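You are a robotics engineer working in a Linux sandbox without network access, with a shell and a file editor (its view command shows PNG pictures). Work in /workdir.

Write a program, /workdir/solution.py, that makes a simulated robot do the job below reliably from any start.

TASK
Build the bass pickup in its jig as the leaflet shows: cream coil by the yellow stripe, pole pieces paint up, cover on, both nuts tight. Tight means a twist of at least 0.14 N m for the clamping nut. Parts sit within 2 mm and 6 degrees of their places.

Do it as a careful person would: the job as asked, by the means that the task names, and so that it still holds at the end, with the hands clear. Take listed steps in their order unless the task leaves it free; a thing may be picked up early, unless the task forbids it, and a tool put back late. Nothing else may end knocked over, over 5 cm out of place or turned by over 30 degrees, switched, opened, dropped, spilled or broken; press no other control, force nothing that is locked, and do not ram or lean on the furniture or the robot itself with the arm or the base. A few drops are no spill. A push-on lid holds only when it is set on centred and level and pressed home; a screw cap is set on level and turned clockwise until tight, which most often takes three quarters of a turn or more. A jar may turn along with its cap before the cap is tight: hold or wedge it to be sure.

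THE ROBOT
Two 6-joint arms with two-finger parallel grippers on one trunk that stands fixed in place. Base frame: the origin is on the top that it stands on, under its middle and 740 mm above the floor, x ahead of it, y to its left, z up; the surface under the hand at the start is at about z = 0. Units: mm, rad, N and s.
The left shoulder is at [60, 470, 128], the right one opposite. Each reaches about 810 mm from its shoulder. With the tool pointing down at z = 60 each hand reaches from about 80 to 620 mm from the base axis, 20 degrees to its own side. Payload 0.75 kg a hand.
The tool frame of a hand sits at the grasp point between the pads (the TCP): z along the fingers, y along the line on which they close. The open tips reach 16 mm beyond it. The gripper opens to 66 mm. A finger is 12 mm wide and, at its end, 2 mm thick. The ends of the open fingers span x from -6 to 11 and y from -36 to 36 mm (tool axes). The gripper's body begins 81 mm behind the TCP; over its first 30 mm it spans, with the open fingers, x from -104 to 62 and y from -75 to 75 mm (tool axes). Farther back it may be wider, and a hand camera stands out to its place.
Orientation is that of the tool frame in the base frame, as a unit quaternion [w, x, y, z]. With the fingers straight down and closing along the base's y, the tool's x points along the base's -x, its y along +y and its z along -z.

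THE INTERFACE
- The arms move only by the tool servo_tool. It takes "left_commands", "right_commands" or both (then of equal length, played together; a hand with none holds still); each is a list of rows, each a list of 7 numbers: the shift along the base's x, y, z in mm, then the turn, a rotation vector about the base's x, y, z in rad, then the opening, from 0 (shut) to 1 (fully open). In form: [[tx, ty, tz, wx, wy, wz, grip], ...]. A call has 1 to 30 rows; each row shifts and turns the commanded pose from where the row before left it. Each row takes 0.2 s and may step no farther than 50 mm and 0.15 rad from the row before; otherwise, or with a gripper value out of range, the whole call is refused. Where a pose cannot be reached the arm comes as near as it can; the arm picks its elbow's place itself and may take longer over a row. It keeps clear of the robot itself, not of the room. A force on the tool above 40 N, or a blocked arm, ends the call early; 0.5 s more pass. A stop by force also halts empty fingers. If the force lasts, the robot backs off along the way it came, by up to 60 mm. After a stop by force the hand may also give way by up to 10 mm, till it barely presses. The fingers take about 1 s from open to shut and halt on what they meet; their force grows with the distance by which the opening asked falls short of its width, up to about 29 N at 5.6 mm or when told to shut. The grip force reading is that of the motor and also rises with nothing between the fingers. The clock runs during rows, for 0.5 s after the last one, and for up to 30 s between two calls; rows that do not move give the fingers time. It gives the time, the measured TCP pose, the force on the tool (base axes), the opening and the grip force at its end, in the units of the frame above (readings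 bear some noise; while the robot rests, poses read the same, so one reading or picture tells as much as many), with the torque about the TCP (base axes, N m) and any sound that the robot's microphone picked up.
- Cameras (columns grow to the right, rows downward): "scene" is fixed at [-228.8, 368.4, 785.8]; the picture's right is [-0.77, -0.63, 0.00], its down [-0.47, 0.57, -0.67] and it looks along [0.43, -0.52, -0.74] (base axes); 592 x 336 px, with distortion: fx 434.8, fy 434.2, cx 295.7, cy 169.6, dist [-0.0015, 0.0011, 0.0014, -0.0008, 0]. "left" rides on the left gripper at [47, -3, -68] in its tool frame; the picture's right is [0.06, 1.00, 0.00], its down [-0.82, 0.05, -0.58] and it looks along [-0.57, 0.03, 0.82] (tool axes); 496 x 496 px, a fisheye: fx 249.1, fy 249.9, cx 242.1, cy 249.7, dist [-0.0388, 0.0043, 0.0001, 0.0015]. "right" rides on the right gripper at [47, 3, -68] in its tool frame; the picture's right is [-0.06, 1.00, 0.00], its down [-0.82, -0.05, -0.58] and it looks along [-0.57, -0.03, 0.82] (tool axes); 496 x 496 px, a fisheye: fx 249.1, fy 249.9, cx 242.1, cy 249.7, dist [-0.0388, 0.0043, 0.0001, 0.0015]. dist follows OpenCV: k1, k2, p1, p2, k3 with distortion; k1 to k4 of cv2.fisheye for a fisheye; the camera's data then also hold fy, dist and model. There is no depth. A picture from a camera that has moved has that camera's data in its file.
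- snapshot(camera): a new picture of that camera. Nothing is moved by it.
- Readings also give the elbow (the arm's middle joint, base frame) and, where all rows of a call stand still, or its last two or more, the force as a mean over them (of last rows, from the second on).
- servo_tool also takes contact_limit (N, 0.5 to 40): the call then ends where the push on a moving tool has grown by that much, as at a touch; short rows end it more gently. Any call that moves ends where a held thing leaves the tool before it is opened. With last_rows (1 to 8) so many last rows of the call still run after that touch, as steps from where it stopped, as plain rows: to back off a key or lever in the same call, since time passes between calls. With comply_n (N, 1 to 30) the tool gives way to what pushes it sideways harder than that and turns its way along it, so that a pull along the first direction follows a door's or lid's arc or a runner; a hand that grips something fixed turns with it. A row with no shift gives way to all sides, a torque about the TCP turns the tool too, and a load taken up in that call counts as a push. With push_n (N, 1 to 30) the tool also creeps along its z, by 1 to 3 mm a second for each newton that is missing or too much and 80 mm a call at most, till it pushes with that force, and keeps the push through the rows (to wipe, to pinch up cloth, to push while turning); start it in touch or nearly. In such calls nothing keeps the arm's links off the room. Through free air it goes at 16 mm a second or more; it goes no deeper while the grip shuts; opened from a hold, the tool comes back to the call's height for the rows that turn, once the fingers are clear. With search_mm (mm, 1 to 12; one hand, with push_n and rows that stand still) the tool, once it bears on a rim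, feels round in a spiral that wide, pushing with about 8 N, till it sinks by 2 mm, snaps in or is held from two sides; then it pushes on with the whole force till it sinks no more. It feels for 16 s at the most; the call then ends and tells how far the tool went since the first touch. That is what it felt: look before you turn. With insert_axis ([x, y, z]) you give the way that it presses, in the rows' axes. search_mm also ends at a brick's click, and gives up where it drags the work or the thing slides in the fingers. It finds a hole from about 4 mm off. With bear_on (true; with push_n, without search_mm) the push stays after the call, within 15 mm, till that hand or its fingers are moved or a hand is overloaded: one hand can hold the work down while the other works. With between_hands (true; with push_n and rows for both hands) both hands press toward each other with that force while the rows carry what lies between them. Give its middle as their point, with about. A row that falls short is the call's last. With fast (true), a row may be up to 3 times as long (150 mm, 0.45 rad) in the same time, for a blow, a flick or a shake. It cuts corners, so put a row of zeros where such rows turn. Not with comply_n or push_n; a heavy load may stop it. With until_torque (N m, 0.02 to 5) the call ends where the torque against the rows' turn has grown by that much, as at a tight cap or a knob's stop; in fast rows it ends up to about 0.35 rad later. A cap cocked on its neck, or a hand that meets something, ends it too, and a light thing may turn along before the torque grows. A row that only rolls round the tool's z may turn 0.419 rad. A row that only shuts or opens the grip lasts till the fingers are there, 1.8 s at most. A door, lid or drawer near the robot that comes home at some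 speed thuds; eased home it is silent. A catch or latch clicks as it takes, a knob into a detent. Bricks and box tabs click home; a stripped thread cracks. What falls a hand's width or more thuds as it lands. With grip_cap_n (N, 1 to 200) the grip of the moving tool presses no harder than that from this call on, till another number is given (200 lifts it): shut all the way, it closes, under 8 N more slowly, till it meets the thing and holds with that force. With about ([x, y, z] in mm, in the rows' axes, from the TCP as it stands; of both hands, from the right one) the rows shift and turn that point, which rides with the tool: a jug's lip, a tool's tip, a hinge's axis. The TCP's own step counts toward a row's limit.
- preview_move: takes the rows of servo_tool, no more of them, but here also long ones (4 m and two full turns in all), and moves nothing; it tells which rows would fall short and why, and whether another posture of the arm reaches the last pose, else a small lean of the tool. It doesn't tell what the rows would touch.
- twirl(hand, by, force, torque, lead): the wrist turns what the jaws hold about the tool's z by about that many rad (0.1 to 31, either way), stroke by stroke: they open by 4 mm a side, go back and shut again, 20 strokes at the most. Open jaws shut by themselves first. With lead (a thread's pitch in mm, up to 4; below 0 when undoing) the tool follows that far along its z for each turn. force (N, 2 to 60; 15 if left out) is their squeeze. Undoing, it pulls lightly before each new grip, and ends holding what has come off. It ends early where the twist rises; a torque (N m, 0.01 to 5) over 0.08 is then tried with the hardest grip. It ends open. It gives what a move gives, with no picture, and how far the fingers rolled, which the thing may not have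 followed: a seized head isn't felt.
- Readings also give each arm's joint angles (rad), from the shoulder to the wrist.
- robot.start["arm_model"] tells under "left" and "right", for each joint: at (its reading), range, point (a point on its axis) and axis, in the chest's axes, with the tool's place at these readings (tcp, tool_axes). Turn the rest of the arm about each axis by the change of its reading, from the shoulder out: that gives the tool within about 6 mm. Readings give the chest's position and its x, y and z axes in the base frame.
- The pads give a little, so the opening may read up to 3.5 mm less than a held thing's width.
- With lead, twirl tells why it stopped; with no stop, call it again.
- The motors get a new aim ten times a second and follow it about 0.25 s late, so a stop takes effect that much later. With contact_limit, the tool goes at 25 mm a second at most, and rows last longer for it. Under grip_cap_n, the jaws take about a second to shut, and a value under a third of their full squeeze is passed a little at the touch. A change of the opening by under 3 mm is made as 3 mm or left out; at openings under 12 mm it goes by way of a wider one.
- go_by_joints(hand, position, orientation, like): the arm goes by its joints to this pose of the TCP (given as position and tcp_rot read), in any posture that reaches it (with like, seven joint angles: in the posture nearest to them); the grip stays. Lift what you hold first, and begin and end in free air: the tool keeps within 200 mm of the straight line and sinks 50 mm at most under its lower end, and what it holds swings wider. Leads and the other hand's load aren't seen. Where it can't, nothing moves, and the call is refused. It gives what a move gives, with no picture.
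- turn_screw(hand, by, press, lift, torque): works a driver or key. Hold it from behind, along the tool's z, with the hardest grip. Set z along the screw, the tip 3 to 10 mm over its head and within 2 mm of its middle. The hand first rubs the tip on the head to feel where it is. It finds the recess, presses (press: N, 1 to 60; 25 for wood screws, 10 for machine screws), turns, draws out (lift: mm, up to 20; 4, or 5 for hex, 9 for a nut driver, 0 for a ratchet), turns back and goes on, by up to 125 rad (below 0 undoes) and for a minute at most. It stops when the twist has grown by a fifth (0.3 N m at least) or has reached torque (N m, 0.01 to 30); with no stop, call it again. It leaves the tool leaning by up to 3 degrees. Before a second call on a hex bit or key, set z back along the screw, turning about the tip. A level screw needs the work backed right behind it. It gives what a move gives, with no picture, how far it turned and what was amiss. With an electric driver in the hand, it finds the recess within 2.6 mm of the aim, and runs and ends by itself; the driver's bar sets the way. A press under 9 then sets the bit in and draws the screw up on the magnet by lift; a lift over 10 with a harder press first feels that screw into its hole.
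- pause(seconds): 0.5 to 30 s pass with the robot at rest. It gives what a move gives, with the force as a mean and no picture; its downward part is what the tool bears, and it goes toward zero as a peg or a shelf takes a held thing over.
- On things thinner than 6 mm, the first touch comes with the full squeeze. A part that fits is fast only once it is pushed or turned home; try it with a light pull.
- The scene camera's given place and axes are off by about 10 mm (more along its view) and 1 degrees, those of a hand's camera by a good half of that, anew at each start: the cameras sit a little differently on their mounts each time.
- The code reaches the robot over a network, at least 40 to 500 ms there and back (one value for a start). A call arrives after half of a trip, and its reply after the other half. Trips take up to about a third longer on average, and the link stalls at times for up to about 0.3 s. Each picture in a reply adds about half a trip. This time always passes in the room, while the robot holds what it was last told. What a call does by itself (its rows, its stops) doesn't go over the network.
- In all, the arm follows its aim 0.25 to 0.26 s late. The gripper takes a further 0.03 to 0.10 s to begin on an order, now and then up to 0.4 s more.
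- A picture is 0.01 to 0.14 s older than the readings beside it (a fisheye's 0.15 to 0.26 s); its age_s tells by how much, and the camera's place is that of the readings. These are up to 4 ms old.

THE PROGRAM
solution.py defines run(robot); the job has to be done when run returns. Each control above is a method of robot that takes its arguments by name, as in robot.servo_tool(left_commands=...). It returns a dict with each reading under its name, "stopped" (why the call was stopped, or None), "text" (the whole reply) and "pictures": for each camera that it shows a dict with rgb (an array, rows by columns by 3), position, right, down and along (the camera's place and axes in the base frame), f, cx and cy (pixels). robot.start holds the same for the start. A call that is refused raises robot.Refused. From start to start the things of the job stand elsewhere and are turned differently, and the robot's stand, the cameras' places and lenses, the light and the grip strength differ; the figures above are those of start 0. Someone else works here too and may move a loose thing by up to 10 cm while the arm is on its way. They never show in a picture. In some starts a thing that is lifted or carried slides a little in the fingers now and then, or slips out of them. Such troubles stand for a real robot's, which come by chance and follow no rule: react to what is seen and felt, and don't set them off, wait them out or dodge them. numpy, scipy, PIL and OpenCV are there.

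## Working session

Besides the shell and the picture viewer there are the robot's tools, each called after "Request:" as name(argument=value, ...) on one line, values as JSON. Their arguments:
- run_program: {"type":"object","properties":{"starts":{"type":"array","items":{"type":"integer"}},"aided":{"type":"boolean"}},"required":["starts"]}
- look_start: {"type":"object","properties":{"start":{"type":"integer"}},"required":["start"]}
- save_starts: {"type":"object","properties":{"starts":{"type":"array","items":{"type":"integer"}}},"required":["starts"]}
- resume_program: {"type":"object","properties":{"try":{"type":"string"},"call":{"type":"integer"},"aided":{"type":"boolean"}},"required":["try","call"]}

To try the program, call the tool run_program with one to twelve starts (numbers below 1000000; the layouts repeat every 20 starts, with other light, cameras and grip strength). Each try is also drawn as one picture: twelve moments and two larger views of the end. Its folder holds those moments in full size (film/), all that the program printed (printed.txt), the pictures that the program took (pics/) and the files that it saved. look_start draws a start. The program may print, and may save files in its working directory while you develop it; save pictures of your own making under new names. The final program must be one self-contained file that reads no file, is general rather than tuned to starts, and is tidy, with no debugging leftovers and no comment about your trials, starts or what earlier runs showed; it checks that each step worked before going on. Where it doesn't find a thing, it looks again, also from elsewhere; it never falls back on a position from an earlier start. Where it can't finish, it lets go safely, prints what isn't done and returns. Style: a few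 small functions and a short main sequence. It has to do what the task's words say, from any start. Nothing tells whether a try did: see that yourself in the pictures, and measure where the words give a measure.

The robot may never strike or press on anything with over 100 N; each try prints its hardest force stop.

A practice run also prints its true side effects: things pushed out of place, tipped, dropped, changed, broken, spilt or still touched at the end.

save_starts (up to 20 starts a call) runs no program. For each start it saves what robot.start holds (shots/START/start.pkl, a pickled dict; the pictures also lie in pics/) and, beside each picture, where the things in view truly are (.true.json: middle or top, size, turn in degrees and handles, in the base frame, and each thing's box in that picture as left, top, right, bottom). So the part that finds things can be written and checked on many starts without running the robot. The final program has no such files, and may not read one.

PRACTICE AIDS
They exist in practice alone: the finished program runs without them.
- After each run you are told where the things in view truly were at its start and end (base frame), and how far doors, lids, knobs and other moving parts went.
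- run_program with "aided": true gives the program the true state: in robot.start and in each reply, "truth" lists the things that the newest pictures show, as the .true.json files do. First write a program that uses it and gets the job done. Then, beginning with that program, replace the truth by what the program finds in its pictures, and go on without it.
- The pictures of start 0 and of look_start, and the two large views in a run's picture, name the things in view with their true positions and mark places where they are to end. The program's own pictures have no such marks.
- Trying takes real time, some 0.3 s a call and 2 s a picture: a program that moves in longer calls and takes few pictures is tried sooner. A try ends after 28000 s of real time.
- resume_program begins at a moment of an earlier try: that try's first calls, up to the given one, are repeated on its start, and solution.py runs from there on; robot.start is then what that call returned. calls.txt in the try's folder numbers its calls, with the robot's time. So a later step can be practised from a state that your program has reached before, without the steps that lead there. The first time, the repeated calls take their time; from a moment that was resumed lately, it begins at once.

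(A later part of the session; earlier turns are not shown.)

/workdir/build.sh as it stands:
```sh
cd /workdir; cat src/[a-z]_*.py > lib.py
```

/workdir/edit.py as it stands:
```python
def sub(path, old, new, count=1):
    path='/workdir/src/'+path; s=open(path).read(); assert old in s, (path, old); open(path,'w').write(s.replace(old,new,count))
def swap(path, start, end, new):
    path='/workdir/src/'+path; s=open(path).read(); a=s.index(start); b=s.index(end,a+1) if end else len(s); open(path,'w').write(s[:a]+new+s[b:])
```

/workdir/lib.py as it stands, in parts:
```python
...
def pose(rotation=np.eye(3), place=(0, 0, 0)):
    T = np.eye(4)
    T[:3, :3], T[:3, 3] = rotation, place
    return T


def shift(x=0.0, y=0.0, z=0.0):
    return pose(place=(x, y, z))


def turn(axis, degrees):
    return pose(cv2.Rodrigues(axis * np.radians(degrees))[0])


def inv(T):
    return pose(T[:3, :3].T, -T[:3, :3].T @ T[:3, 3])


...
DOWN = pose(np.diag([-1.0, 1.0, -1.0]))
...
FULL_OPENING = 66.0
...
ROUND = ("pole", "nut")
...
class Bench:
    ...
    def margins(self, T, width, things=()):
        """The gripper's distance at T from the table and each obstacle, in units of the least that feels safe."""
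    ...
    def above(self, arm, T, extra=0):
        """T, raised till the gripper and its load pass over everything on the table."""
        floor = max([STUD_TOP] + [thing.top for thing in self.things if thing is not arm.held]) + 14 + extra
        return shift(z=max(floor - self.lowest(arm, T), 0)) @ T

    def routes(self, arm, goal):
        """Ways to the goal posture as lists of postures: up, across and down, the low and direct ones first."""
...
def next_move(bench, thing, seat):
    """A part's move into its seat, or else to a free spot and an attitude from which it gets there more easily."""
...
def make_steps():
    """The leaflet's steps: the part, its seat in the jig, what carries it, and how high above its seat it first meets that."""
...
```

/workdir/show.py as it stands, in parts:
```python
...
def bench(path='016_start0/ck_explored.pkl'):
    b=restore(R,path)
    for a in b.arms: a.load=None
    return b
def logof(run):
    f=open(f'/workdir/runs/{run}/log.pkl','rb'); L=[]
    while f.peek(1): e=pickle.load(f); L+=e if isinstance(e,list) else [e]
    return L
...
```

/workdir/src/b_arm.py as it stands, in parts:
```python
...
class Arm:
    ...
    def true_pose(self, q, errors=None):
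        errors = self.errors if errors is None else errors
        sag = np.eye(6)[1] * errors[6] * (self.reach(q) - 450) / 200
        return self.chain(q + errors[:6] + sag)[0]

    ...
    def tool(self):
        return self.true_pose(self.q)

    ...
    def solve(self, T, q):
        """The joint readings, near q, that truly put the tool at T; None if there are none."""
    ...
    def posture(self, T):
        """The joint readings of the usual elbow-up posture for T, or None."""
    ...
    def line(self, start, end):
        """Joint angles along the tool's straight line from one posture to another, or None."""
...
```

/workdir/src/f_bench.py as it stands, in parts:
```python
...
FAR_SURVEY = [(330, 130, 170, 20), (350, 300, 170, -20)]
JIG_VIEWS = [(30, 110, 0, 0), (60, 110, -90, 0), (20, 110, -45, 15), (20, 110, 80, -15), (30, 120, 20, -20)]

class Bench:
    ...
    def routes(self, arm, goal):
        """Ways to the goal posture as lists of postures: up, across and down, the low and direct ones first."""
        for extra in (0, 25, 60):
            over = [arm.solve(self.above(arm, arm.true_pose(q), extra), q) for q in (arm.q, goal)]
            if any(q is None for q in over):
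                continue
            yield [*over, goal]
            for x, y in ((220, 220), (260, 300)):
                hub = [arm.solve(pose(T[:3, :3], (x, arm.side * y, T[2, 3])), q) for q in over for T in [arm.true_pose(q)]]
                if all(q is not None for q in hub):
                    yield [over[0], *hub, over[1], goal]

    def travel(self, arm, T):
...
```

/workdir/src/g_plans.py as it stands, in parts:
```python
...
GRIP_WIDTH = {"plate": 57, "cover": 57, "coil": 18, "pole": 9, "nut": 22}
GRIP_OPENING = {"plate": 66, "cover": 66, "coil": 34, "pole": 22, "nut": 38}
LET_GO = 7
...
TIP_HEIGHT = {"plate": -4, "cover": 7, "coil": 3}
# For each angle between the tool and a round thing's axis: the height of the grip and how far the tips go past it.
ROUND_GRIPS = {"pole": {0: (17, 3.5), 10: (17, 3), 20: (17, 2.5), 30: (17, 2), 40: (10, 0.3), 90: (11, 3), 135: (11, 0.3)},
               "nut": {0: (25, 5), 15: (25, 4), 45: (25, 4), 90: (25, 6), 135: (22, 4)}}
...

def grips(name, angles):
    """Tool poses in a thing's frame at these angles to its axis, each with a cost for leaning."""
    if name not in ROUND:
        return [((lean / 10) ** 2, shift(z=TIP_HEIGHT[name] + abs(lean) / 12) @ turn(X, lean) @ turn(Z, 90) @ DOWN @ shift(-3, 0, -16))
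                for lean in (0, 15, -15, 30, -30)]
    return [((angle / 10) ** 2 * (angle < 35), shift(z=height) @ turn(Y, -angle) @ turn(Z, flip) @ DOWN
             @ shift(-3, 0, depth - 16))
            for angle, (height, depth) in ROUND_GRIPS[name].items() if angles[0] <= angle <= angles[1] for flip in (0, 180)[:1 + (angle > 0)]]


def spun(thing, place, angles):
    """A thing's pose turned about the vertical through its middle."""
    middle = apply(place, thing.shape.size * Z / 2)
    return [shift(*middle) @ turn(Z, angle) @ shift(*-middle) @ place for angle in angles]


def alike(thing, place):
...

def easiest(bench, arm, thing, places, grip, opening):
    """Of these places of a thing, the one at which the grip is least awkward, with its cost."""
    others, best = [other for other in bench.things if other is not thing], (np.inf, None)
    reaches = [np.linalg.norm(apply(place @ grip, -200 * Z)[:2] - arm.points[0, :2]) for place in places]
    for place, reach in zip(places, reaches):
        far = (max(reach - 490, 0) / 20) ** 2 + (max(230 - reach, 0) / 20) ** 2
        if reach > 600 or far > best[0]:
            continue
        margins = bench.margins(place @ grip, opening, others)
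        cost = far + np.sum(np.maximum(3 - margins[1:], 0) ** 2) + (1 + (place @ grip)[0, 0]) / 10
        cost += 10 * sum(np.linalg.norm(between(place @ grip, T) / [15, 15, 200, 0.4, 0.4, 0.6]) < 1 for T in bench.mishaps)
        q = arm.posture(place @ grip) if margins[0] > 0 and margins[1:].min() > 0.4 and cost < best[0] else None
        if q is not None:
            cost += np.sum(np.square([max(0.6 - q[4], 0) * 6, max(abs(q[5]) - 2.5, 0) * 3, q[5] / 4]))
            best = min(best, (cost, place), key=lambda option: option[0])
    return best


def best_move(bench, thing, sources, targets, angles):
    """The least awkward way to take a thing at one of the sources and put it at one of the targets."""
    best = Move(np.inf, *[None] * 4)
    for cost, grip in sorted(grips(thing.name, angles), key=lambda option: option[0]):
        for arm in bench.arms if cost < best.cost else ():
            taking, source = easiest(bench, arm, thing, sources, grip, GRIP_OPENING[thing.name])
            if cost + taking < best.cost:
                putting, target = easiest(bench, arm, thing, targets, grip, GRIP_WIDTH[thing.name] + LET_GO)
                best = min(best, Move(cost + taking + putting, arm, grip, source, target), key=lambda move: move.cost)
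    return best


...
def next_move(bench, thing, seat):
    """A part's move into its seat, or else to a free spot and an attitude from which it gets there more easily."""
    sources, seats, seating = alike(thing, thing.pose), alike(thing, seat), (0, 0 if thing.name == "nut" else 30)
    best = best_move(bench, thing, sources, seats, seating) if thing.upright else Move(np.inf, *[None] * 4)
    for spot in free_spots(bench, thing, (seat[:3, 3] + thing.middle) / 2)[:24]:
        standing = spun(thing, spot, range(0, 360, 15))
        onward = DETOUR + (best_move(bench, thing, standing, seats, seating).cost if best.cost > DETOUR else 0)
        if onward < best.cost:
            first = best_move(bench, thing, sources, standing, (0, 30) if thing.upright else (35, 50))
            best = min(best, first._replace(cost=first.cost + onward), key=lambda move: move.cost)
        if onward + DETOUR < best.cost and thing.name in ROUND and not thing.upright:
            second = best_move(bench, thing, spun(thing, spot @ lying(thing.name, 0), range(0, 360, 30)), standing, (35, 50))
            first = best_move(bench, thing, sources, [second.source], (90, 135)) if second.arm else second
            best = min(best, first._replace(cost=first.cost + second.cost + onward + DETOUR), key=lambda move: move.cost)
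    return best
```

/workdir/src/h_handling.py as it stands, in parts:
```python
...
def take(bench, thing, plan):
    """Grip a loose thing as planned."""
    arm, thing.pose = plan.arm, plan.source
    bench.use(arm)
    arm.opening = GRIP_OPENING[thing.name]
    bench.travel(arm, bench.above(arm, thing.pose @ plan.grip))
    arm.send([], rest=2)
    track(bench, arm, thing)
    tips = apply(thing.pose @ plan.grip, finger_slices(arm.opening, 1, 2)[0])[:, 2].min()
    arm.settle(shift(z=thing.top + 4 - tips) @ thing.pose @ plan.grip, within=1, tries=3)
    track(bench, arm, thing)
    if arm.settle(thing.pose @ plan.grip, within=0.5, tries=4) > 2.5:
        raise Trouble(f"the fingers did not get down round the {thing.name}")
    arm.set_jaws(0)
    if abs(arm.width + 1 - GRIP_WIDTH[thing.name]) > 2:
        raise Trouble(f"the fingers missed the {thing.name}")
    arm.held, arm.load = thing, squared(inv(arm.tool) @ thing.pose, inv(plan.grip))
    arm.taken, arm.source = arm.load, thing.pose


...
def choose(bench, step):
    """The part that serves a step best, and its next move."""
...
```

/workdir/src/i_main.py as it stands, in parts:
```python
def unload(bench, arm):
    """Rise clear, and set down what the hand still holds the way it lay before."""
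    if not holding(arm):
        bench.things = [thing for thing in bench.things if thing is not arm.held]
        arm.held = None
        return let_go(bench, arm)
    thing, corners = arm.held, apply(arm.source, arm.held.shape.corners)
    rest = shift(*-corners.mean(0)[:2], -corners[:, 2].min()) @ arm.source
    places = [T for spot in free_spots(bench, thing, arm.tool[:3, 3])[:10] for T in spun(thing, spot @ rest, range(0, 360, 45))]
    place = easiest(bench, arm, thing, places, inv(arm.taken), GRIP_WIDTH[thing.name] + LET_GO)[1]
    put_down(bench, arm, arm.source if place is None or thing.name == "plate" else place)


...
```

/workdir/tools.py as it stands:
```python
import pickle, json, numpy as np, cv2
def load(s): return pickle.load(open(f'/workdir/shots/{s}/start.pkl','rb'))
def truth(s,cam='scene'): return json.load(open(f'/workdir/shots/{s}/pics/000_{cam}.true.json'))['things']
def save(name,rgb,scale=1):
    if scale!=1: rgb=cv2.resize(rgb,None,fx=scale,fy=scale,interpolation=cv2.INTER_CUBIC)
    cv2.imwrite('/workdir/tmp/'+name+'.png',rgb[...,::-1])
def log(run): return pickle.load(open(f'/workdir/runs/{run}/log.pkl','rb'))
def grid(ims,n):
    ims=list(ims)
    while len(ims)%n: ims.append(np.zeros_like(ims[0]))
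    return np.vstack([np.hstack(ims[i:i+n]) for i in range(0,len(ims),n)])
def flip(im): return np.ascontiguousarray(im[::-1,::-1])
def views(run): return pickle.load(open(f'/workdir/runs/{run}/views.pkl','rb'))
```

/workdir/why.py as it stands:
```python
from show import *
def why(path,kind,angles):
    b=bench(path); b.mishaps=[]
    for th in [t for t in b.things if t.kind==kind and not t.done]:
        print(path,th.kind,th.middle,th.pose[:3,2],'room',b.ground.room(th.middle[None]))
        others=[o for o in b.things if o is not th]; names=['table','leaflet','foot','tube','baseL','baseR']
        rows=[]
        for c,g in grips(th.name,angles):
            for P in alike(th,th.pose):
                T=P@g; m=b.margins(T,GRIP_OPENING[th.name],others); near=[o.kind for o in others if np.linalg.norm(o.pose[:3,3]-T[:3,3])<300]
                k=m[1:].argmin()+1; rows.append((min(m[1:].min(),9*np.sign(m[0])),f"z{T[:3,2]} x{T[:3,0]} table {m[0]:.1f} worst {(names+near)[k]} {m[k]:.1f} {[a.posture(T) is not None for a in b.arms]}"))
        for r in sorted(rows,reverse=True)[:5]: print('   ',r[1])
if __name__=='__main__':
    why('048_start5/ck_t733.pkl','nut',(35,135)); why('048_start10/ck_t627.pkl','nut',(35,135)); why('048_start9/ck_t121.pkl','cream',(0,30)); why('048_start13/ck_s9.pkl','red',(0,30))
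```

```bash
cd /workdir && sh build.sh && python why.py 2>&1 | cut -c1-170; grep -h "nip\|stroke" runs/048_start7/log.txt | cut -c1-150 | tail -32
```

```text
048_start5/ck_t733.pkl nut [ 230.36 -140.21   10.96] [ 0. -1. -0.] room [96.79]
    z[-0.    0.71 -0.71] x[ 0.   -0.71 -0.71] table 2.1 worst jig 0.1 [False, True]
    z[-0.    0.71 -0.71] x[-0.    0.71  0.71] table 0.1 worst jig -0.2 [False, True]
    z[-0.  0. -1.] x[ 0. -1. -0.] table 2.5 worst jig -0.3 [False, True]
    z[-0.  0. -1.] x[-0.  1.  0.] table 2.5 worst jig -0.3 [False, True]
    z[ 0.   -0.71 -0.71] x[ 0.   -0.71  0.71] table 0.1 worst jig -1.6 [True, True]
048_start10/ck_t627.pkl nut [ 271.4  -223.43   11.08] [ 0.72  0.69 -0.  ] room [60.]
    z[ 0.51  0.49 -0.71] x[-0.51 -0.49 -0.71] table 2.2 worst rack 1.6 [False, False]
    z[ 0.51  0.49 -0.71] x[0.51 0.49 0.71] table 0.1 worst rack -0.1 [False, False]
    z[-0. -0. -1.] x[ 0.72  0.69 -0.  ] table 2.5 worst leaflet -0.3 [False, False]
    z[-0. -0. -1.] x[-0.72 -0.69  0.  ] table 2.5 worst leaflet -3.1 [False, True]
    z[-0.51 -0.49 -0.71] x[ 0.51  0.49 -0.71] table 2.2 worst leaflet -5.8 [False, False]
048_start9/ck_t121.pkl cream [73.14 50.13  6.  ] [0. 0. 1.] room [308.79]
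    z[-0.07 -0.49 -0.87] x[-0.12 -0.86  0.5 ] table 1.6 worst jig 1.1 [False, False]
    z[-0.04 -0.26 -0.97] x[-0.14 -0.96  0.26] table 1.5 worst tube 0.3 [True, True]
    z[-0.07 -0.49 -0.87] x[ 0.12  0.86 -0.5 ] table 1.4 worst tube -0.4 [False, False]
    z[-0.04 -0.26 -0.97] x[ 0.14  0.96 -0.26] table 1.4 worst tube -1.3 [True, False]
    z[ 0.  0. -1.] x[0.14 0.99 0.  ] table 1.5 worst tube -1.4 [True, False]
Traceback (most recent call last):
  File "/workdir/why.py", line 14, in <module>
    why('048_start5/ck_t733.pkl','nut',(35,135)); why('048_start10/ck_t627.pkl','nut',(35,135)); why('048_start9/ck_t121.pkl','cream',(0,30)); why('048_start13/ck_s9.pkl'
                                                                                                                                               ~~~^^^^^^^^^^^^^^^^^^^^^^^^
  File "/workdir/why.py", line 3, in why
    b=bench(path); b.mishaps=[]
  File "/workdir/show.py", line 7, in bench
    b=restore(R,path)
  File "/workdir/harness.py", line 22, in restore
    b,n=pickle.load(open('/workdir/runs/'+path,'rb')); b.robot=Proxy(robot,n)
                    ~~~~^^^^^^^^^^^^^^^^^^^^^^^^^^^^
FileNotFoundError: [Errno 2] No such file or directory: '/workdir/runs/048_start13/ck_s9.pkl'
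  stroke 5.4 [317.11 -62.06  71.21] 0.02 21.2 False [-3.4, -7.7, 5.8]
  stroke 10.8 [316.91 -62.68  71.03] 0.0 21.2 False [-5.5, -7.0, 5.5]
  stroke 16.2 [316.99 -62.59  71.15] 0.05 21.2 False [0.1, -1.2, 8.2]
  stroke 21.6 [317.11 -62.28  69.41] 0.0 21.2 False [-7.9, -11.2, -0.4]
  stroke 27.0 [317.15 -62.82  69.74] 0.04 21.2 False [-3.8, -4.9, 3.7]
  stroke 32.4 [317.07 -62.81  68.63] 0.04 21.2 False [-4.4, -7.0, 3.7]
  stroke 37.7 [317.27 -62.28  68.85] -0.04 21.2 True [-4.5, -6.7, 0.9]
  nip [0.   0.1  0.08 0.06 0.12 0.11 0.15 0.19 0.16] [317.13 -61.19  73.71] 21.6
  nip [0.   0.19 0.13 0.23 0.22 0.2  0.09] [309.53 -50.43  76.19] 0.0
  nip [ 0.   -0.13  0.13  0.19  0.24  0.12] [309.23 -50.55  76.78] 0.0
  stroke 5.4 [317.18  62.55  71.29] 0.06 21.2 False [-4.2, 5.5, 4.2]
  stroke 10.8 [316.87  62.53  70.55] 0.01 21.2 False [-3.3, 3.5, 5.3]
  stroke 16.2 [316.55  62.93  71.55] 0.03 21.2 False [-5.5, 7.6, 6.6]
  stroke 21.6 [316.14  63.02  68.88] 0.04 21.2 False [-4.0, 5.0, 3.0]
  stroke 27.0 [316.63  62.83  68.43] 0.08 21.2 False [1.3, -1.2, 6.4]
  stroke 32.4 [316.58  62.72  68.55] 0.11 21.2 False [-1.7, 3.6, 2.4]
  stroke 37.1 [315.41  62.5   68.85] -0.03 21.2 True [-3.4, 8.5, -0.2]
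  nip [ 0.    0.13 -0.08  0.13  0.2   0.28  0.29  0.39  0.42] [316.82  62.86  72.74] 22.0
  nip [ 0.    0.37  0.33  0.35  0.13  0.07  0.25  0.37 -0.05] [323.37  58.    74.03] 18.0
```

```bash
cd /workdir && grep -n "TROUBLE\|FETCH\|STOCK\|STOP\|checkpoint" runs/048_start13/log.txt | cut -c1-220 | tail -32; ls runs/048_start13
```

```text
65:checkpoint t197 call 197
69:[46] [47] [48] [49] STOCK cover[352,223,10] red[257,-300,10] red[133,-332,10] red[118,-150,10] red[-3,-76,10] blue[228,-418,10] blue[24,-182,10] blue[-8,-247,10] nut~[224,-153,11] blue[327,-83,10] nut~[374,-168,11]
70:FETCH blue right 5.2 [327.34 -82.67   9.98] [-0.  0.  1.] to [222.48 -27.45  30.  ] lean 0
85:checkpoint s2 call 247
86:FETCH blue right 5.3 [  24.17 -182.36    9.99] [ 0. -0.  1.] to [222.43  -8.45  30.  ] lean 0
105:checkpoint s3 call 277
106:FETCH blue right 6.3 [  -7.76 -247.45    9.95] [0. 0. 1.] to [222.38  10.55  30.  ] lean 0
121:checkpoint s4 call 309
122:FETCH blue right 8.5 [ 227.93 -418.03    9.98] [ 0. -0.  1.] to [222.34  29.55  30.  ] lean 10
137:checkpoint s5 call 335
138:FETCH red right 5.1 [ 257.05 -299.58    9.98] [-0.  0.  1.] to [189.48 -27.53  30.  ] lean 0
154:checkpoint s6 call 369
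155:FETCH red right 5.2 [ 118.36 -149.76   10.06] [-0. -0.  1.] to [189.43  -8.53  30.  ] lean 0
170:checkpoint s7 call 393
171:FETCH red right 11.5 [ 132.82 -331.52    9.97] [-0.  0.  1.] to [189.38  10.47  30.  ] lean 20
186:checkpoint s8 call 419
187:FETCH red right 15.2 [ -2.58 -75.62   9.98] [0. 0. 1.] to [189.34  29.47  30.  ] lean 20
188:TROUBLE no clear way leads to a pose
189:checkpoint t419 call 419
190:[85] [86] [87] [88] STOCK cover[352,223,10] red[-3,-76,10] nut~[224,-153,11] nut~[374,-168,11]
191:FETCH red right 15.2 [ -2.58 -75.62   9.98] [-0.  0.  1.] to [189.34  29.47  30.  ] lean 20
194:TROUBLE no clear way leads to a pose
195:checkpoint t451 call 451
196:TROUBLE no clear way leads to a pose
197:checkpoint t451 call 451
198:TROUBLE no clear way leads to a pose
199:checkpoint t451 call 451
200:TROUBLE no clear way leads to a pose
201:checkpoint t451 call 451
202:TROUBLE no clear way leads to a pose
203:checkpoint t451 call 451
204:TROUBLE no clear way leads to a pose
calls.txt
ck_explored.pkl
ck_s-1.pkl
ck_s0.pkl
ck_s1.pkl
ck_s2.pkl
ck_s3.pkl
ck_s4.pkl
ck_s5.pkl
ck_s6.pkl
ck_s7.pkl
ck_s8.pkl
ck_t197.pkl
ck_t419.pkl
ck_t451.pkl
film
film.png
log.pkl
log.txt
pics
printed.txt
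solution.py
```

```bash
cd /workdir && cat > t.py <<'EOF'
from show import *
names=['table','leaflet','foot','tube','baseL','baseR']
for ck in ('ck_t419','ck_t451'):
    b=bench('048_start13/'+ck+'.pkl'); b.mishaps=[]
    a=b.arms[1]
    th=[t for t in b.things if t.kind=='red' and not t.done][0]
    print(ck,a.tool[:3,3],a.tool[:3,2],a.tool[:3,0],a.q,a.held,a.opening)
    if a.held is None:
        plan=next_move(b,th,b.jig.pose@make_steps()[10].seat); T=b.above(a,plan.source@plan.grip)
        print('grip',b.margins(plan.source@plan.grip,22),'above',b.margins(T,22),T[:3,3],T[:3,2],T[:3,0])
    else:
        a.load=a.taken; T=shift(230,-400,220)@DOWN
    goal=a.posture(T); print('goal',goal)
    for route in b.routes(a,goal):
        legs=[a.line(p,q) for p,q in zip([a.q]+route,route)]
        if any(l is None for l in legs): print('  none',[l is None for l in legs]); continue
        across=[a.true_pose(q) for leg in legs[1:-1] for q in leg][:-1]
        M=np.array([b.margins(P,a.opening) for P in across]); print('  ',len(route),M.min(0),M[:,3].argmin(),len(M),min(4-(b.above(a,P)-P)[2,3]/2 for P in across))
EOF
python t.py; sed -n 187,196p runs/048_start13/log.txt | cut -c1-200; cat runs/048_start13/printed.txt | tail
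```

```text
ck_t419 [188.67   2.8   79.32] [-0.01  0.34 -0.94] [-0.01  0.94  0.34] [1.27 0.33 1.68 0.1  0.79 2.74] None 22
grip [ 5.91 20.4   1.89  1.67 20.    8.36] above [10.09 21.34  6.37  1.51 20.66  8.89] [ -4.5  -82.81  79.55] [ 0.09  0.33 -0.94] [0.24 0.91 0.34]
goal [ 1.83  0.07  2.06 -0.31  0.71 -2.45]
   3 [ 9.65 13.59  2.66 -2.07 17.87  8.87] 22 39 1.7801655292566352
   3 [11.35 14.06  6.57 -1.71 18.14  9.27] 23 40 4.0
   3 [12.87 14.69 10.41 -1.74 18.6   9.97] 30 40 4.0
ck_t451 [ -0.14 -82.21  29.  ] [ 0.09  0.33 -0.94] [0.24 0.91 0.35] [ 1.82  0.17  2.13 -0.38  0.54 -2.37] <lib.Thing object at 0x7f89c366d310> 0
goal [ 0.4  -0.57  2.12 -0.05  1.58  0.4 ]
   3 [11.28 13.99  8.71  0.91 21.25  5.81] 0 22 4.0
   3 [12.24 13.99 10.41  0.9  21.49  6.39] 0 22 4.0
   3 [13.55 13.99 11.66  1.07 21.9   7.34] 0 22 4.0
FETCH red right 15.2 [ -2.58 -75.62   9.98] [0. 0. 1.] to [189.34  29.47  30.  ] lean 20
TROUBLE no clear way leads to a pose
checkpoint t419 call 419
[85] [86] [87] [88] STOCK cover[352,223,10] red[-3,-76,10] nut~[224,-153,11] nut~[374,-168,11]
FETCH red right 15.2 [ -2.58 -75.62   9.98] [-0.  0.  1.] to [189.34  29.47  30.  ] lean 20
[89] track red 0.78 65 [ 1.1 -3.1  0.1 -0.   0.  -0. ]
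[90] track red 0.79 65 [-0.  -0.7 -0.1 -0.  -0.   0. ]
TROUBLE no clear way leads to a pose
checkpoint t451 call 451
TROUBLE no clear way leads to a pose
T blue 197 the pole has shifted in the fingers
T red 419 no clear way leads to a pose
T red 451 no clear way leads to a pose
T red 451 no clear way leads to a pose
T red 451 no clear way leads to a pose
T red 451 no clear way leads to a pose
T red 451 no clear way leads to a pose
Stopped because no clear way leads to a pose. Not built in: red, cover, nut, nut
While withdrawing: no clear way leads to a pose
```

View /workdir/runs/048_start13/film.png

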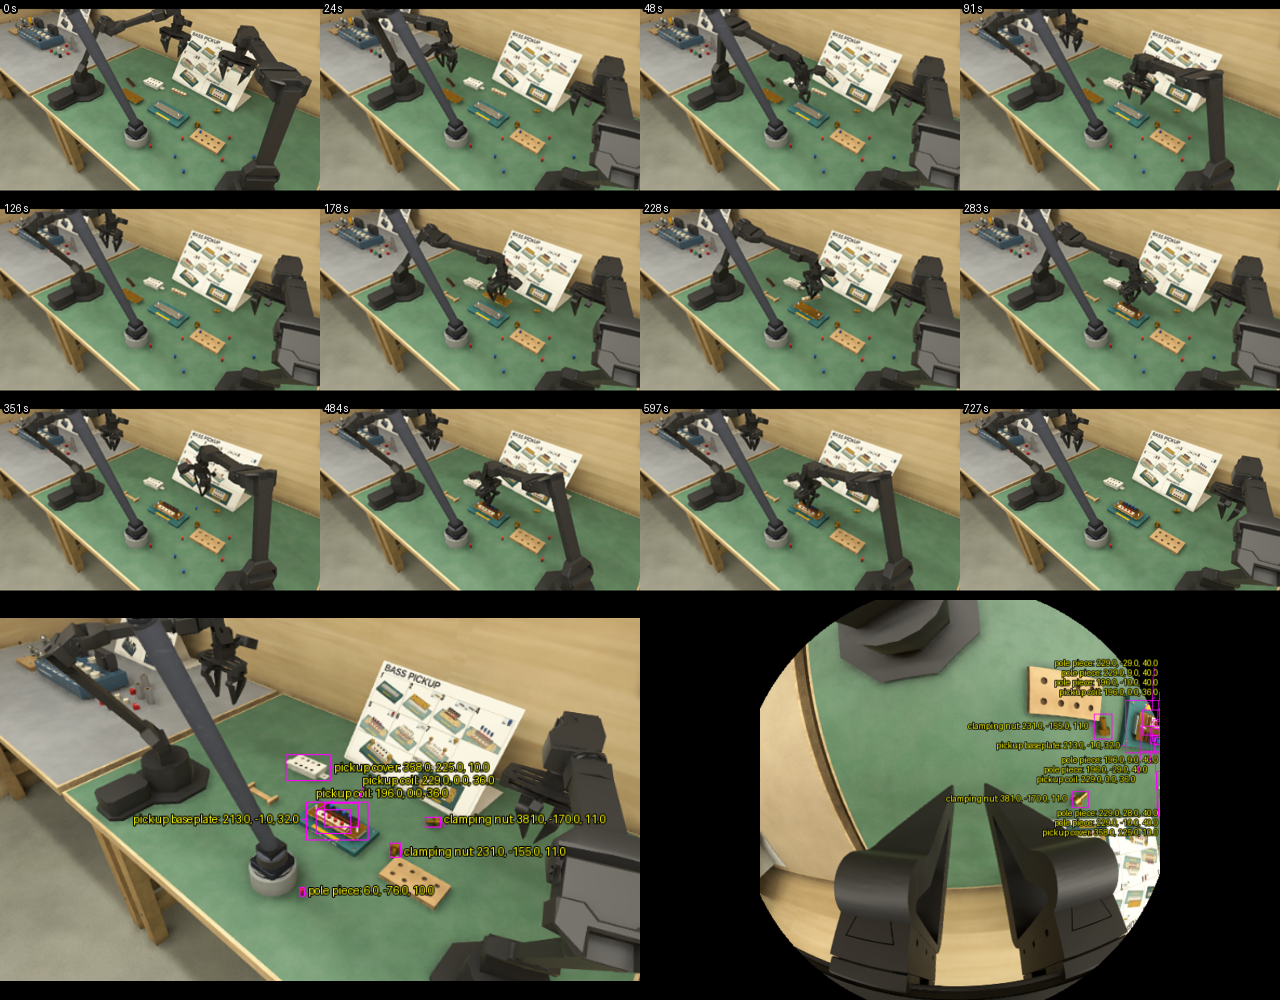

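```bash
cd /workdir && for d in runs/0[34]*_start*; do [ -f $d/log.txt ] && grep -H "STOP.*left the tool\|slipped\|shifted" $d/log.txt | grep -v "  7[0-9]\.[0-9]*\] " | cut -c6-150; done | head -60; grep -h "load" runs/048_start*/log.txt | awk '{print}' | wc -l
```

```text
042_start0/log.txt:[27] TROUBLE the plate slipped out of the fingers
048_start11/log.txt:TROUBLE the pole has shifted in the fingers
048_start13/log.txt:TROUBLE the pole has shifted in the fingers
048_start14/log.txt:STOP right [ 220.26 -218.68   92.46] stopped in row 13 (right hand): the held thing left the tool; the commanded pose is now 
048_start14/log.txt:TROUBLE the pole has shifted in the fingers
048_start14/log.txt:STOP right [ 350.73 -290.65  108.16] stopped in row 6 (right hand): the held thing left the tool; the commanded pose is now t
048_start14/log.txt:STOP right [ 290.2  -311.33  117.73] stopped in row 7 (right hand): the held thing left the tool; the commanded pose is now t
048_start16/log.txt:STOP right [ 297.41 -158.98  101.25] stopped in row 5 (right hand): the held thing left the tool; the commanded pose is now t
048_start18/log.txt:STOP right [100.48 -56.8   77.1 ] stopped in row 3 (right hand): the held thing left the tool; the commanded pose is now the 
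048_start46/log.txt:TROUBLE the cover has shifted in the fingers
048_start46/log.txt:STOP right [ 278.94 -114.61   75.  ] stopped in row 3 (right hand): the held thing left the tool; the commanded pose is now t
048_start8/log.txt:TROUBLE the pole has shifted in the fingers
403
```

```bash
cd /workdir && for s in 8 11 13 14 46; do echo == $s; grep -B4 "TROUBLE.*\(shifted\|made out\|would not\)" runs/048_start$s/log.txt | cut -c1-130; done | head -90
```

```text
== 8
[67] load blue 0.32 26 [ 1.1  0.  -0.  -0.  -0.  -0. ]
jig  0.86 118 [ 0.5  0.4  0.  -0.2 -0.  -0.1]
base black 0.93 43 [-0.7 -0.5 -0.   0.  -0.   0.1]
[68] load blue 0.30 24 [ 0.9  0.   0.  -0.  -0.   0. ]
TROUBLE the pole has shifted in the fingers
--
jig  0.00 0 [ 0. -0. -0.  0. -0. -0.]
[102] load cover 0.75 160 [ 0.   0.2 -0.  -0.  -0.  -0.1]
jig  1.00 13 [ 0.2  0.4  0.2  0.   0.  -0.1]
[103] load cover 0.82 177 [-0.   0.2 -0.1 -0.1 -0.  -0.1]
TROUBLE the jig can't be made out
== 11
  stir 1.5 [0.23 1.43 0.96] [-5.3 -6.6 10.9]
  stir 2.2 [0.57 1.15 0.93] [-5.6 -6.4 10. ]
  stir 2.9 [1.23 2.23 0.94] [-2.8 -1.6 12.2]
  stir 3.6 [1.45 2.72 0.2 ] [ 1.3  5.8 14.5]
TROUBLE the pole would not go into its seat
--
  stir 1.5 [ 0.7   0.97 -0.51] [ -6.  -12.3   8.9]
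  stir 2.2 [ 1.23  1.63 -0.99] [ 1.9  6.5 14.7]
  stir 2.9 [ 1.56  1.75 -1.28] [ 1.8  6.7 13.6]
  stir 3.6 [ 1.76  0.75 -1.49] [ 1.1  3.8 11.3]
TROUBLE the pole would not go into its seat
--
[95] load blue 0.41 35 [ 2.1 -0.   0.   0.   0.  -0. ]
jig  0.91 221 [-0.1  0.1  0.2 -0.1  0.   0. ]
base black 0.90 92 [ 0.2  0.5  0.  -0.   0.  -0.1]
[96] load blue 0.29 25 [-0.9  0.  -0.  -0.   0.  -0. ]
TROUBLE the pole has shifted in the fingers
--
  stir 1.5 [0.24 0.61 0.49] [ -9.1 -12.    7.5]
  stir 2.2 [0.62 0.8  0.33] [ 2.   7.2 13.6]
  stir 2.9 [0.94 1.08 0.14] [ 2.3  5.8 13.7]
  stir 3.6 [1.41 1.01 0.06] [ 2.5  6.9 13.5]
TROUBLE the pole would not go into its seat
--
  stir 1.5 [-0.17  0.51  0.86] [ 0.3  1.7 16.1]
  stir 2.2 [-0.1   0.59  0.77] [-1.   0.8 15.3]
  stir 2.9 [0.34 0.71 0.83] [-1.6 -0.5 13.8]
  stir 3.6 [ 0.17  0.56 -0.17] [ 2.8  7.  14.4]
TROUBLE the pole would not go into its seat
--
base black 0.49 17 [-0.1 -0.5  0.   0.   0.   0. ]
  lined up 7 [ 0.   -0.32] 3.6
  dip [-0.27 -0.5  -3.66] [-0.1 -0.4 10.5]
  lower 2.8 [0.83 0.87 8.75]
TROUBLE the pole would not go into its seat
== 13
  dip [-0.35 -0.33 -3.31] [-0.5 -1.3  3.3]
  lower 3.2 [0.87 0.8  6.33]
  lower -2.3 [1.56 2.14 4.55]
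[44] load blue 0.19 16 [ 1.9  0.   0.   0.   0.  -0. ]
TROUBLE the pole has shifted in the fingers
== 14
  stir 1.5 [0.71 0.54 0.04] [-2.9 -6.1  8.7]
  stir 2.2 [0.72 0.31 0.01] [ -6.1 -11.5   2.9]
  stir 2.9 [ 1.04  1.03 -0.41] [0.7 3.9 9.5]
  stir 3.6 [ 0.54 -0.91 -1.04] [-3.7 -7.9  7.6]
TROUBLE the pole would not go into its seat
--
[82] load blue 0.41 33 [ 1.1  0.   0.  -0.   0.  -0. ]
jig  0.94 130 [ 0.6  0.5 -0.1 -0.  -0.   0.2]
base black 0.86 55 [ 0.  -0.6 -0.  -0.   0.  -0.1]
[83] load blue 0.26 21 [ 0.1  0.   0.  -0.   0.   0. ]
TROUBLE the pole has shifted in the fingers
== 46
jig  0.78 43 [ 0.1  0.3 -0.5  0.   0.   0.1]
base cream 0.96 24 [-0.2  1.   0.  -0.  -0.  -0.2]
base black 0.55 30 [-0.9 -0.2 -0.   0.  -0.  -0.3]
[97] load cover 0.26 57 [ 0.2  1.5 -0.6  1.6  0.   0.1]
TROUBLE the cover has shifted in the fingers
```

```bash
cd /workdir && cat > t.py <<'EOF'
from show import *
ims=[]
for run,i in (('048_start46',97),('048_start8',101),('048_start8',102),('048_start13',44),('048_start14',83),('048_start11',96)):
    L=logof(run); im=flip(L[i]['pic']['rgb']); cv2.putText(im,f"{run} {i}",(4,16),0,.55,(255,255,0),1,cv2.LINE_AA); ims.append(im)
save('s',grid(ims,3))
EOF
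python t.py; grep -B14 -A12 "cover has shifted" runs/048_start46/log.txt | cut -c1-150;  grep -B8  "made out" runs/048_start8/log.txt | cut -c1-150; grep -B16 -A4 "has shifted" runs/048_start13/log.txt | cut -c1-220
```

```text
  dip [-0.62 -1.31 -5.55] [ -4.1 -11.3  -0.8]
  lower 0.9 [0.43 0.79 3.86]
  lower -2.5 [-0.04 -0.44 -0.61]
[93] seated red 0.87 33 [-0.2  0.6 -1.  -0.  -0.  -0. ]
   off 1.16 jig 0.84 114 0.87
checkpoint s10 call 503
FETCH cover left 3.4 [373.7  275.2    9.55] [0. 0. 1.] to [263.7  -47.06  30.  ] lean 15
[94] track cover 0.98 244 [-0.9 -0.6  0.8  0.3 -0.   0. ]
[95] track cover 0.98 231 [-0.5 -0.3 -0.1  0.   0.   0.1]
[96] load cover 0.30 68 [-0.   1.5 -2.4  2.6 -0.   0. ]
jig  0.78 43 [ 0.1  0.3 -0.5  0.   0.   0.1]
base cream 0.96 24 [-0.2  1.   0.  -0.  -0.  -0.2]
base black 0.55 30 [-0.9 -0.2 -0.   0.  -0.  -0.3]
[97] load cover 0.26 57 [ 0.2  1.5 -0.6  1.6  0.   0.1]
TROUBLE the cover has shifted in the fingers
checkpoint t524 call 524
[98] load cover 0.87 194 [ 0.   1.2 -6.2 -1.5  0.   0. ]
  lower 0.1 [-0.69 -0.43  0.07]
  lower -1.5 [ 0.81  0.05 -0.34]
[99] [100] [101] [102] STOCK nut~[407,-262,11] nut[435,-159,15] cover[410,279,10]
FETCH cover left 3.2 [409.93 279.12   9.55] [0. 0. 1.] to [263.7  -47.06  30.  ] lean 15
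[103] track cover 0.94 233 [-0.6  0.7  0.5  0.1 -0.   0.1]
[104] track cover 0.94 221 [-0.3  0.1 -0.2 -0.1 -0.1  0. ]
[105] load cover 0.86 191 [ 0.  -0.1 -0.2 -0.1 -0.1  0.1]
jig  0.85 39 [ 0.3  0.2 -0.7 -0.   0.   0.2]
base cream 1.00 24 [-0.   0.9  0.  -0.  -0.  -0.4]
base black 0.74 37 [-0.9 -0.3 -0.   0.  -0.  -0.7]
FETCH cover left 2.7 [494.14 197.9    9.55] [0. 0. 1.] to [310.75   1.6   30.  ] lean 15
[99] track cover 0.96 239 [-0.2  0.  -0.   0.1 -0.1 -0. ]
[100] track cover 0.95 217 [-0.2  0.1  0.1  0.  -0.  -0. ]
[101] load cover 0.77 164 [-0.   0.2 -0.1 -0.  -0.  -0.1]
jig  0.00 0 [ 0. -0. -0.  0. -0. -0.]
[102] load cover 0.75 160 [ 0.   0.2 -0.  -0.  -0.  -0.1]
jig  1.00 13 [ 0.2  0.4  0.2  0.   0.  -0.1]
[103] load cover 0.82 177 [-0.   0.2 -0.1 -0.1 -0.  -0.1]
TROUBLE the jig can't be made out
   off 0.63 jig 0.84 169 
checkpoint s1 call 168
FETCH blue right 5.1 [ 196.43 -190.23    9.99] [-0.  0.  1.] to [222.48 -27.45  30.  ] lean 0
[40] track blue 0.52 45 [ 3.9  0.7  0.1 -0.   0.   0. ]
[41] track blue 0.50 43 [-0.5 -0.2  0.   0.  -0.   0. ]
[42] load blue 0.53 46 [ 1.5  0.   0.  -0.   0.  -0. ]
jig  0.79 165 [ 0.4  0.3  0.   0.  -0.1 -0. ]
base black 0.95 52 [0.1 0.  0.  0.  0.  0.3]
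[43] load blue 0.60 52 [ 1.4  0.   0.  -0.   0.  -0. ]
jig  0.81 166 [ 0.6  0.3  0.5 -0.  -0.1  0. ]
base black 0.93 27 [ 0.2  0.4 -0.   0.   0.   0.2]
  lined up 2 [-0.29 -0.05] 3.05
  dip [-0.35 -0.33 -3.31] [-0.5 -1.3  3.3]
  lower 3.2 [0.87 0.8  6.33]
  lower -2.3 [1.56 2.14 4.55]
[44] load blue 0.19 16 [ 1.9  0.   0.   0.   0.  -0. ]
TROUBLE the pole has shifted in the fingers
checkpoint t197 call 197
[45] load blue 0.33 28 [-1.4  0.  -0.  -0.  -0.   0. ]
  lower -0.4 [-1.08 -0.7  -1.62]
  lower -1.5 [-0.35 -0.98 -1.57]
```

View /workdir/tmp/s.png

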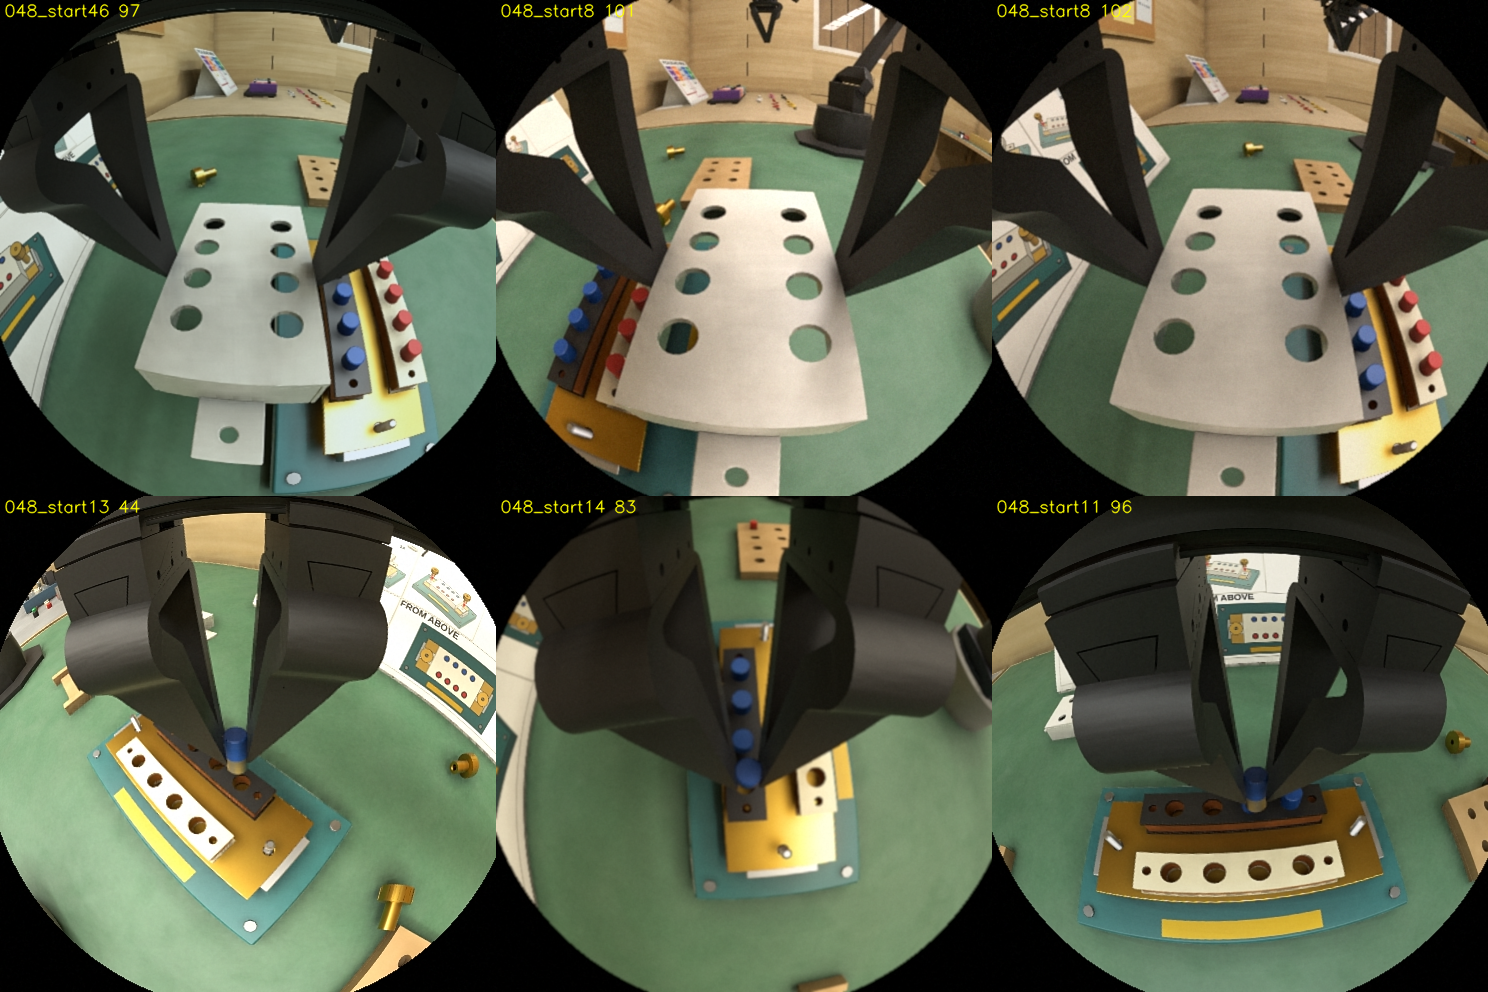

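```bash
cd /workdir && cp -r src tmp/src_ctx5 && cat > t.py <<'EOF'
from edit import *
# routes: hubs in joint space
sub('f_bench.py','''            for x, y in ((220, 220), (260, 300)):
                hub = [arm.solve(pose(T[:3, :3], (x, arm.side * y, T[2, 3])), q) for q in over for T in [arm.true_pose(q)]]
                if all(q is not None for q in hub):
                    yield [over[0], *hub, over[1], goal]
''','''            for x, y in HUBS:
                hub = arm.posture(shift(x, arm.side * y, max(arm.true_pose(q)[2, 3] for q in over)) @ DOWN)
                if hub is not None:
                    yield [over[0], *(np.where(arm.clockwise, q, hub) for q in over), over[1], goal]
''')
sub('f_bench.py','''JIG_VIEWS =''','''HUBS = [(200, 220), (100, 220), (240, 300)]  # roomy places for rolling the wrist
JIG_VIEWS =''')
# grips
swap('g_plans.py','GRIP_OPENING =','LET_GO','SPARE = (15, 12, 8)  # by how much the fingers open wider than a thing, as there is room\n')
swap('g_plans.py','ROUND_GRIPS =','Move =','''ROUND_GRIPS = {"pole": {0: (17, 3.5), 10: (17, 3), 20: (17, 2.5), 30: (17, 2), 40: (10, 0.3), 70: (10, 2), 90: (11, 3), 110: (11, 2), 135: (11, 0.3)},
               "nut": {0: (25, 5), 15: (25, 4), 45: (25, 4), 70: (25, 5), 90: (25, 6), 110: (24, 5), 135: (22, 4)}}

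''')
swap('g_plans.py','def grips(','def spun','''def grips(name, angles):
    """Tool poses in a thing's frame at these angles to its axis, each with a cost for leaning and for being off centre."""
    if name not in ROUND:
        return [((lean / 10) ** 2 + abs(along) / 2,
                 shift(0, along, TIP_HEIGHT[name] + abs(lean) / 12) @ turn(X, lean) @ turn(Z, 90) @ DOWN @ shift(-3, 0, -16))
                for lean in (0, 15, -15, 22, -22, 30, -30) for along in (0, 20, -20)]
    return [((angle / 10) ** 2 if angle < 35 else 2 * (angle in (70, 110)),
             shift(z=height) @ turn(Y, -angle) @ turn(Z, flip) @ DOWN @ shift(-3, 0, depth - 16))
            for angle, (height, depth) in ROUND_GRIPS[name].items() if angles[0] <= angle <= angles[1] for flip in (0, 180)[:1 + (angle > 0)]]


def opening_for(name, spare=SPARE[-1]):
    return min(GRIP_WIDTH[name] + spare, FULL_OPENING)


''')
sub('g_plans.py','def easiest(bench, arm, thing, places, grip, opening):','def easiest(bench, arm, thing, places, grip):')
sub('g_plans.py','bench.margins(place @ grip, opening, others)','bench.margins(place @ grip, opening_for(thing.name), others)')
sub('g_plans.py','sources, grip, GRIP_OPENING[thing.name])','sources, grip)')
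sub('g_plans.py','targets, grip, GRIP_WIDTH[thing.name] + LET_GO)','targets, grip)')
sub('g_plans.py','[second.source], (90, 135))','[second.source], (60, 135))')
sub('i_main.py','inv(arm.taken), GRIP_WIDTH[thing.name] + LET_GO)','inv(arm.taken))')
sub('h_handling.py','''    arm.opening = GRIP_OPENING[thing.name]
''','''    others = [other for other in bench.things if other is not thing]
    arm.opening = max((opening_for(thing.name, spare) for spare in SPARE),
                      key=lambda opening: min(bench.margins(thing.pose @ plan.grip, opening, others)[1:].min(), 1.5))
''')
EOF
python t.py && sh build.sh && sed -i 's/GRIP_OPENING\[th.name\]/opening_for(th.name)/' why.py && cat > t.py <<'EOF'
from show import *
import time
S=make_steps()
for ck,k in (('048_start5/ck_t733.pkl',13),('048_start10/ck_t627.pkl',12),('048_start9/ck_t121.pkl',1),('048_start13/ck_t419.pkl',10)):
    b=bench(ck); b.mishaps=[]; t0=time.time()
    try:
        part,plan=choose(b,S[k]); T=plan.source@plan.grip
        print(ck,part.middle,plan.arm.hand,plan.cost,'z',T[:3,2],'x',T[:3,0],'grip',plan.grip[:3,3],'to',plan.target[:3,3],plan.target[:3,2],time.time()-t0)
    except Trouble as e: print(ck,e,time.time()-t0)
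EOF
python t.py
```

```text
048_start5/ck_t733.pkl [ 230.36 -140.21   10.96] right 25.180969061508286 z [-0.    0.71 -0.71] x [ 0.   -0.71 -0.71] grip [-10.61   0.    31.36] to [ 250. -320.    0.] [0. 0. 1.] 4.164386034011841
048_start10/ck_t627.pkl [ 271.4  -223.43   11.08] right 50.376559928824825 z [ 0.25  0.24 -0.94] x [-0.68 -0.65 -0.34] grip [-11.36   0.    23.06] to [ 242.5  -307.01   11.  ] [ 0.5  -0.87  0.  ] 13.116060972213745
048_start9/ck_t121.pkl [73.14 50.13  6.  ] left 14.783647115315727 z [-0.05 -0.37 -0.93] x [-0.13 -0.92  0.37] grip [ 0.    8.78 18.54] to [139.37  -0.76  30.  ] [0. 0. 1.] 0.08724403381347656
048_start13/ck_t419.pkl [ -2.58 -75.62   9.98] right 15.052178124634139 z [ 0.09  0.33 -0.94] x [0.24 0.91 0.34] grip [-7.44  0.   28.66] to [189.34  29.47  30.  ] [0. 0. 1.] 0.5790245532989502
```

```bash
cd /workdir && ls -d runs/*/ck_explored.pkl | awk -F/ '{print $2}' | awk -F_start '{print $2%20, $0}' | sort -n | awk '{a[$1]=$2} END{for(k in a) print k, a[k]}' | sort -n | tr '\n' ';'; cat plan_all.py
```

```text
0 042_start0;1 033_start1;2 033_start2;3 042_start3;4 042_start4;5 048_start5;6 048_start46;7 048_start7;8 048_start8;9 048_start9;10 048_start10;11 048_start11;12 048_start12;13 048_start13;14 048_start14;16 048_start16;18 048_start18;from show import *
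from off import all_truth
import json
b=bench('031_start0/ck_explored.pkl')
print(all_truth(6))
```

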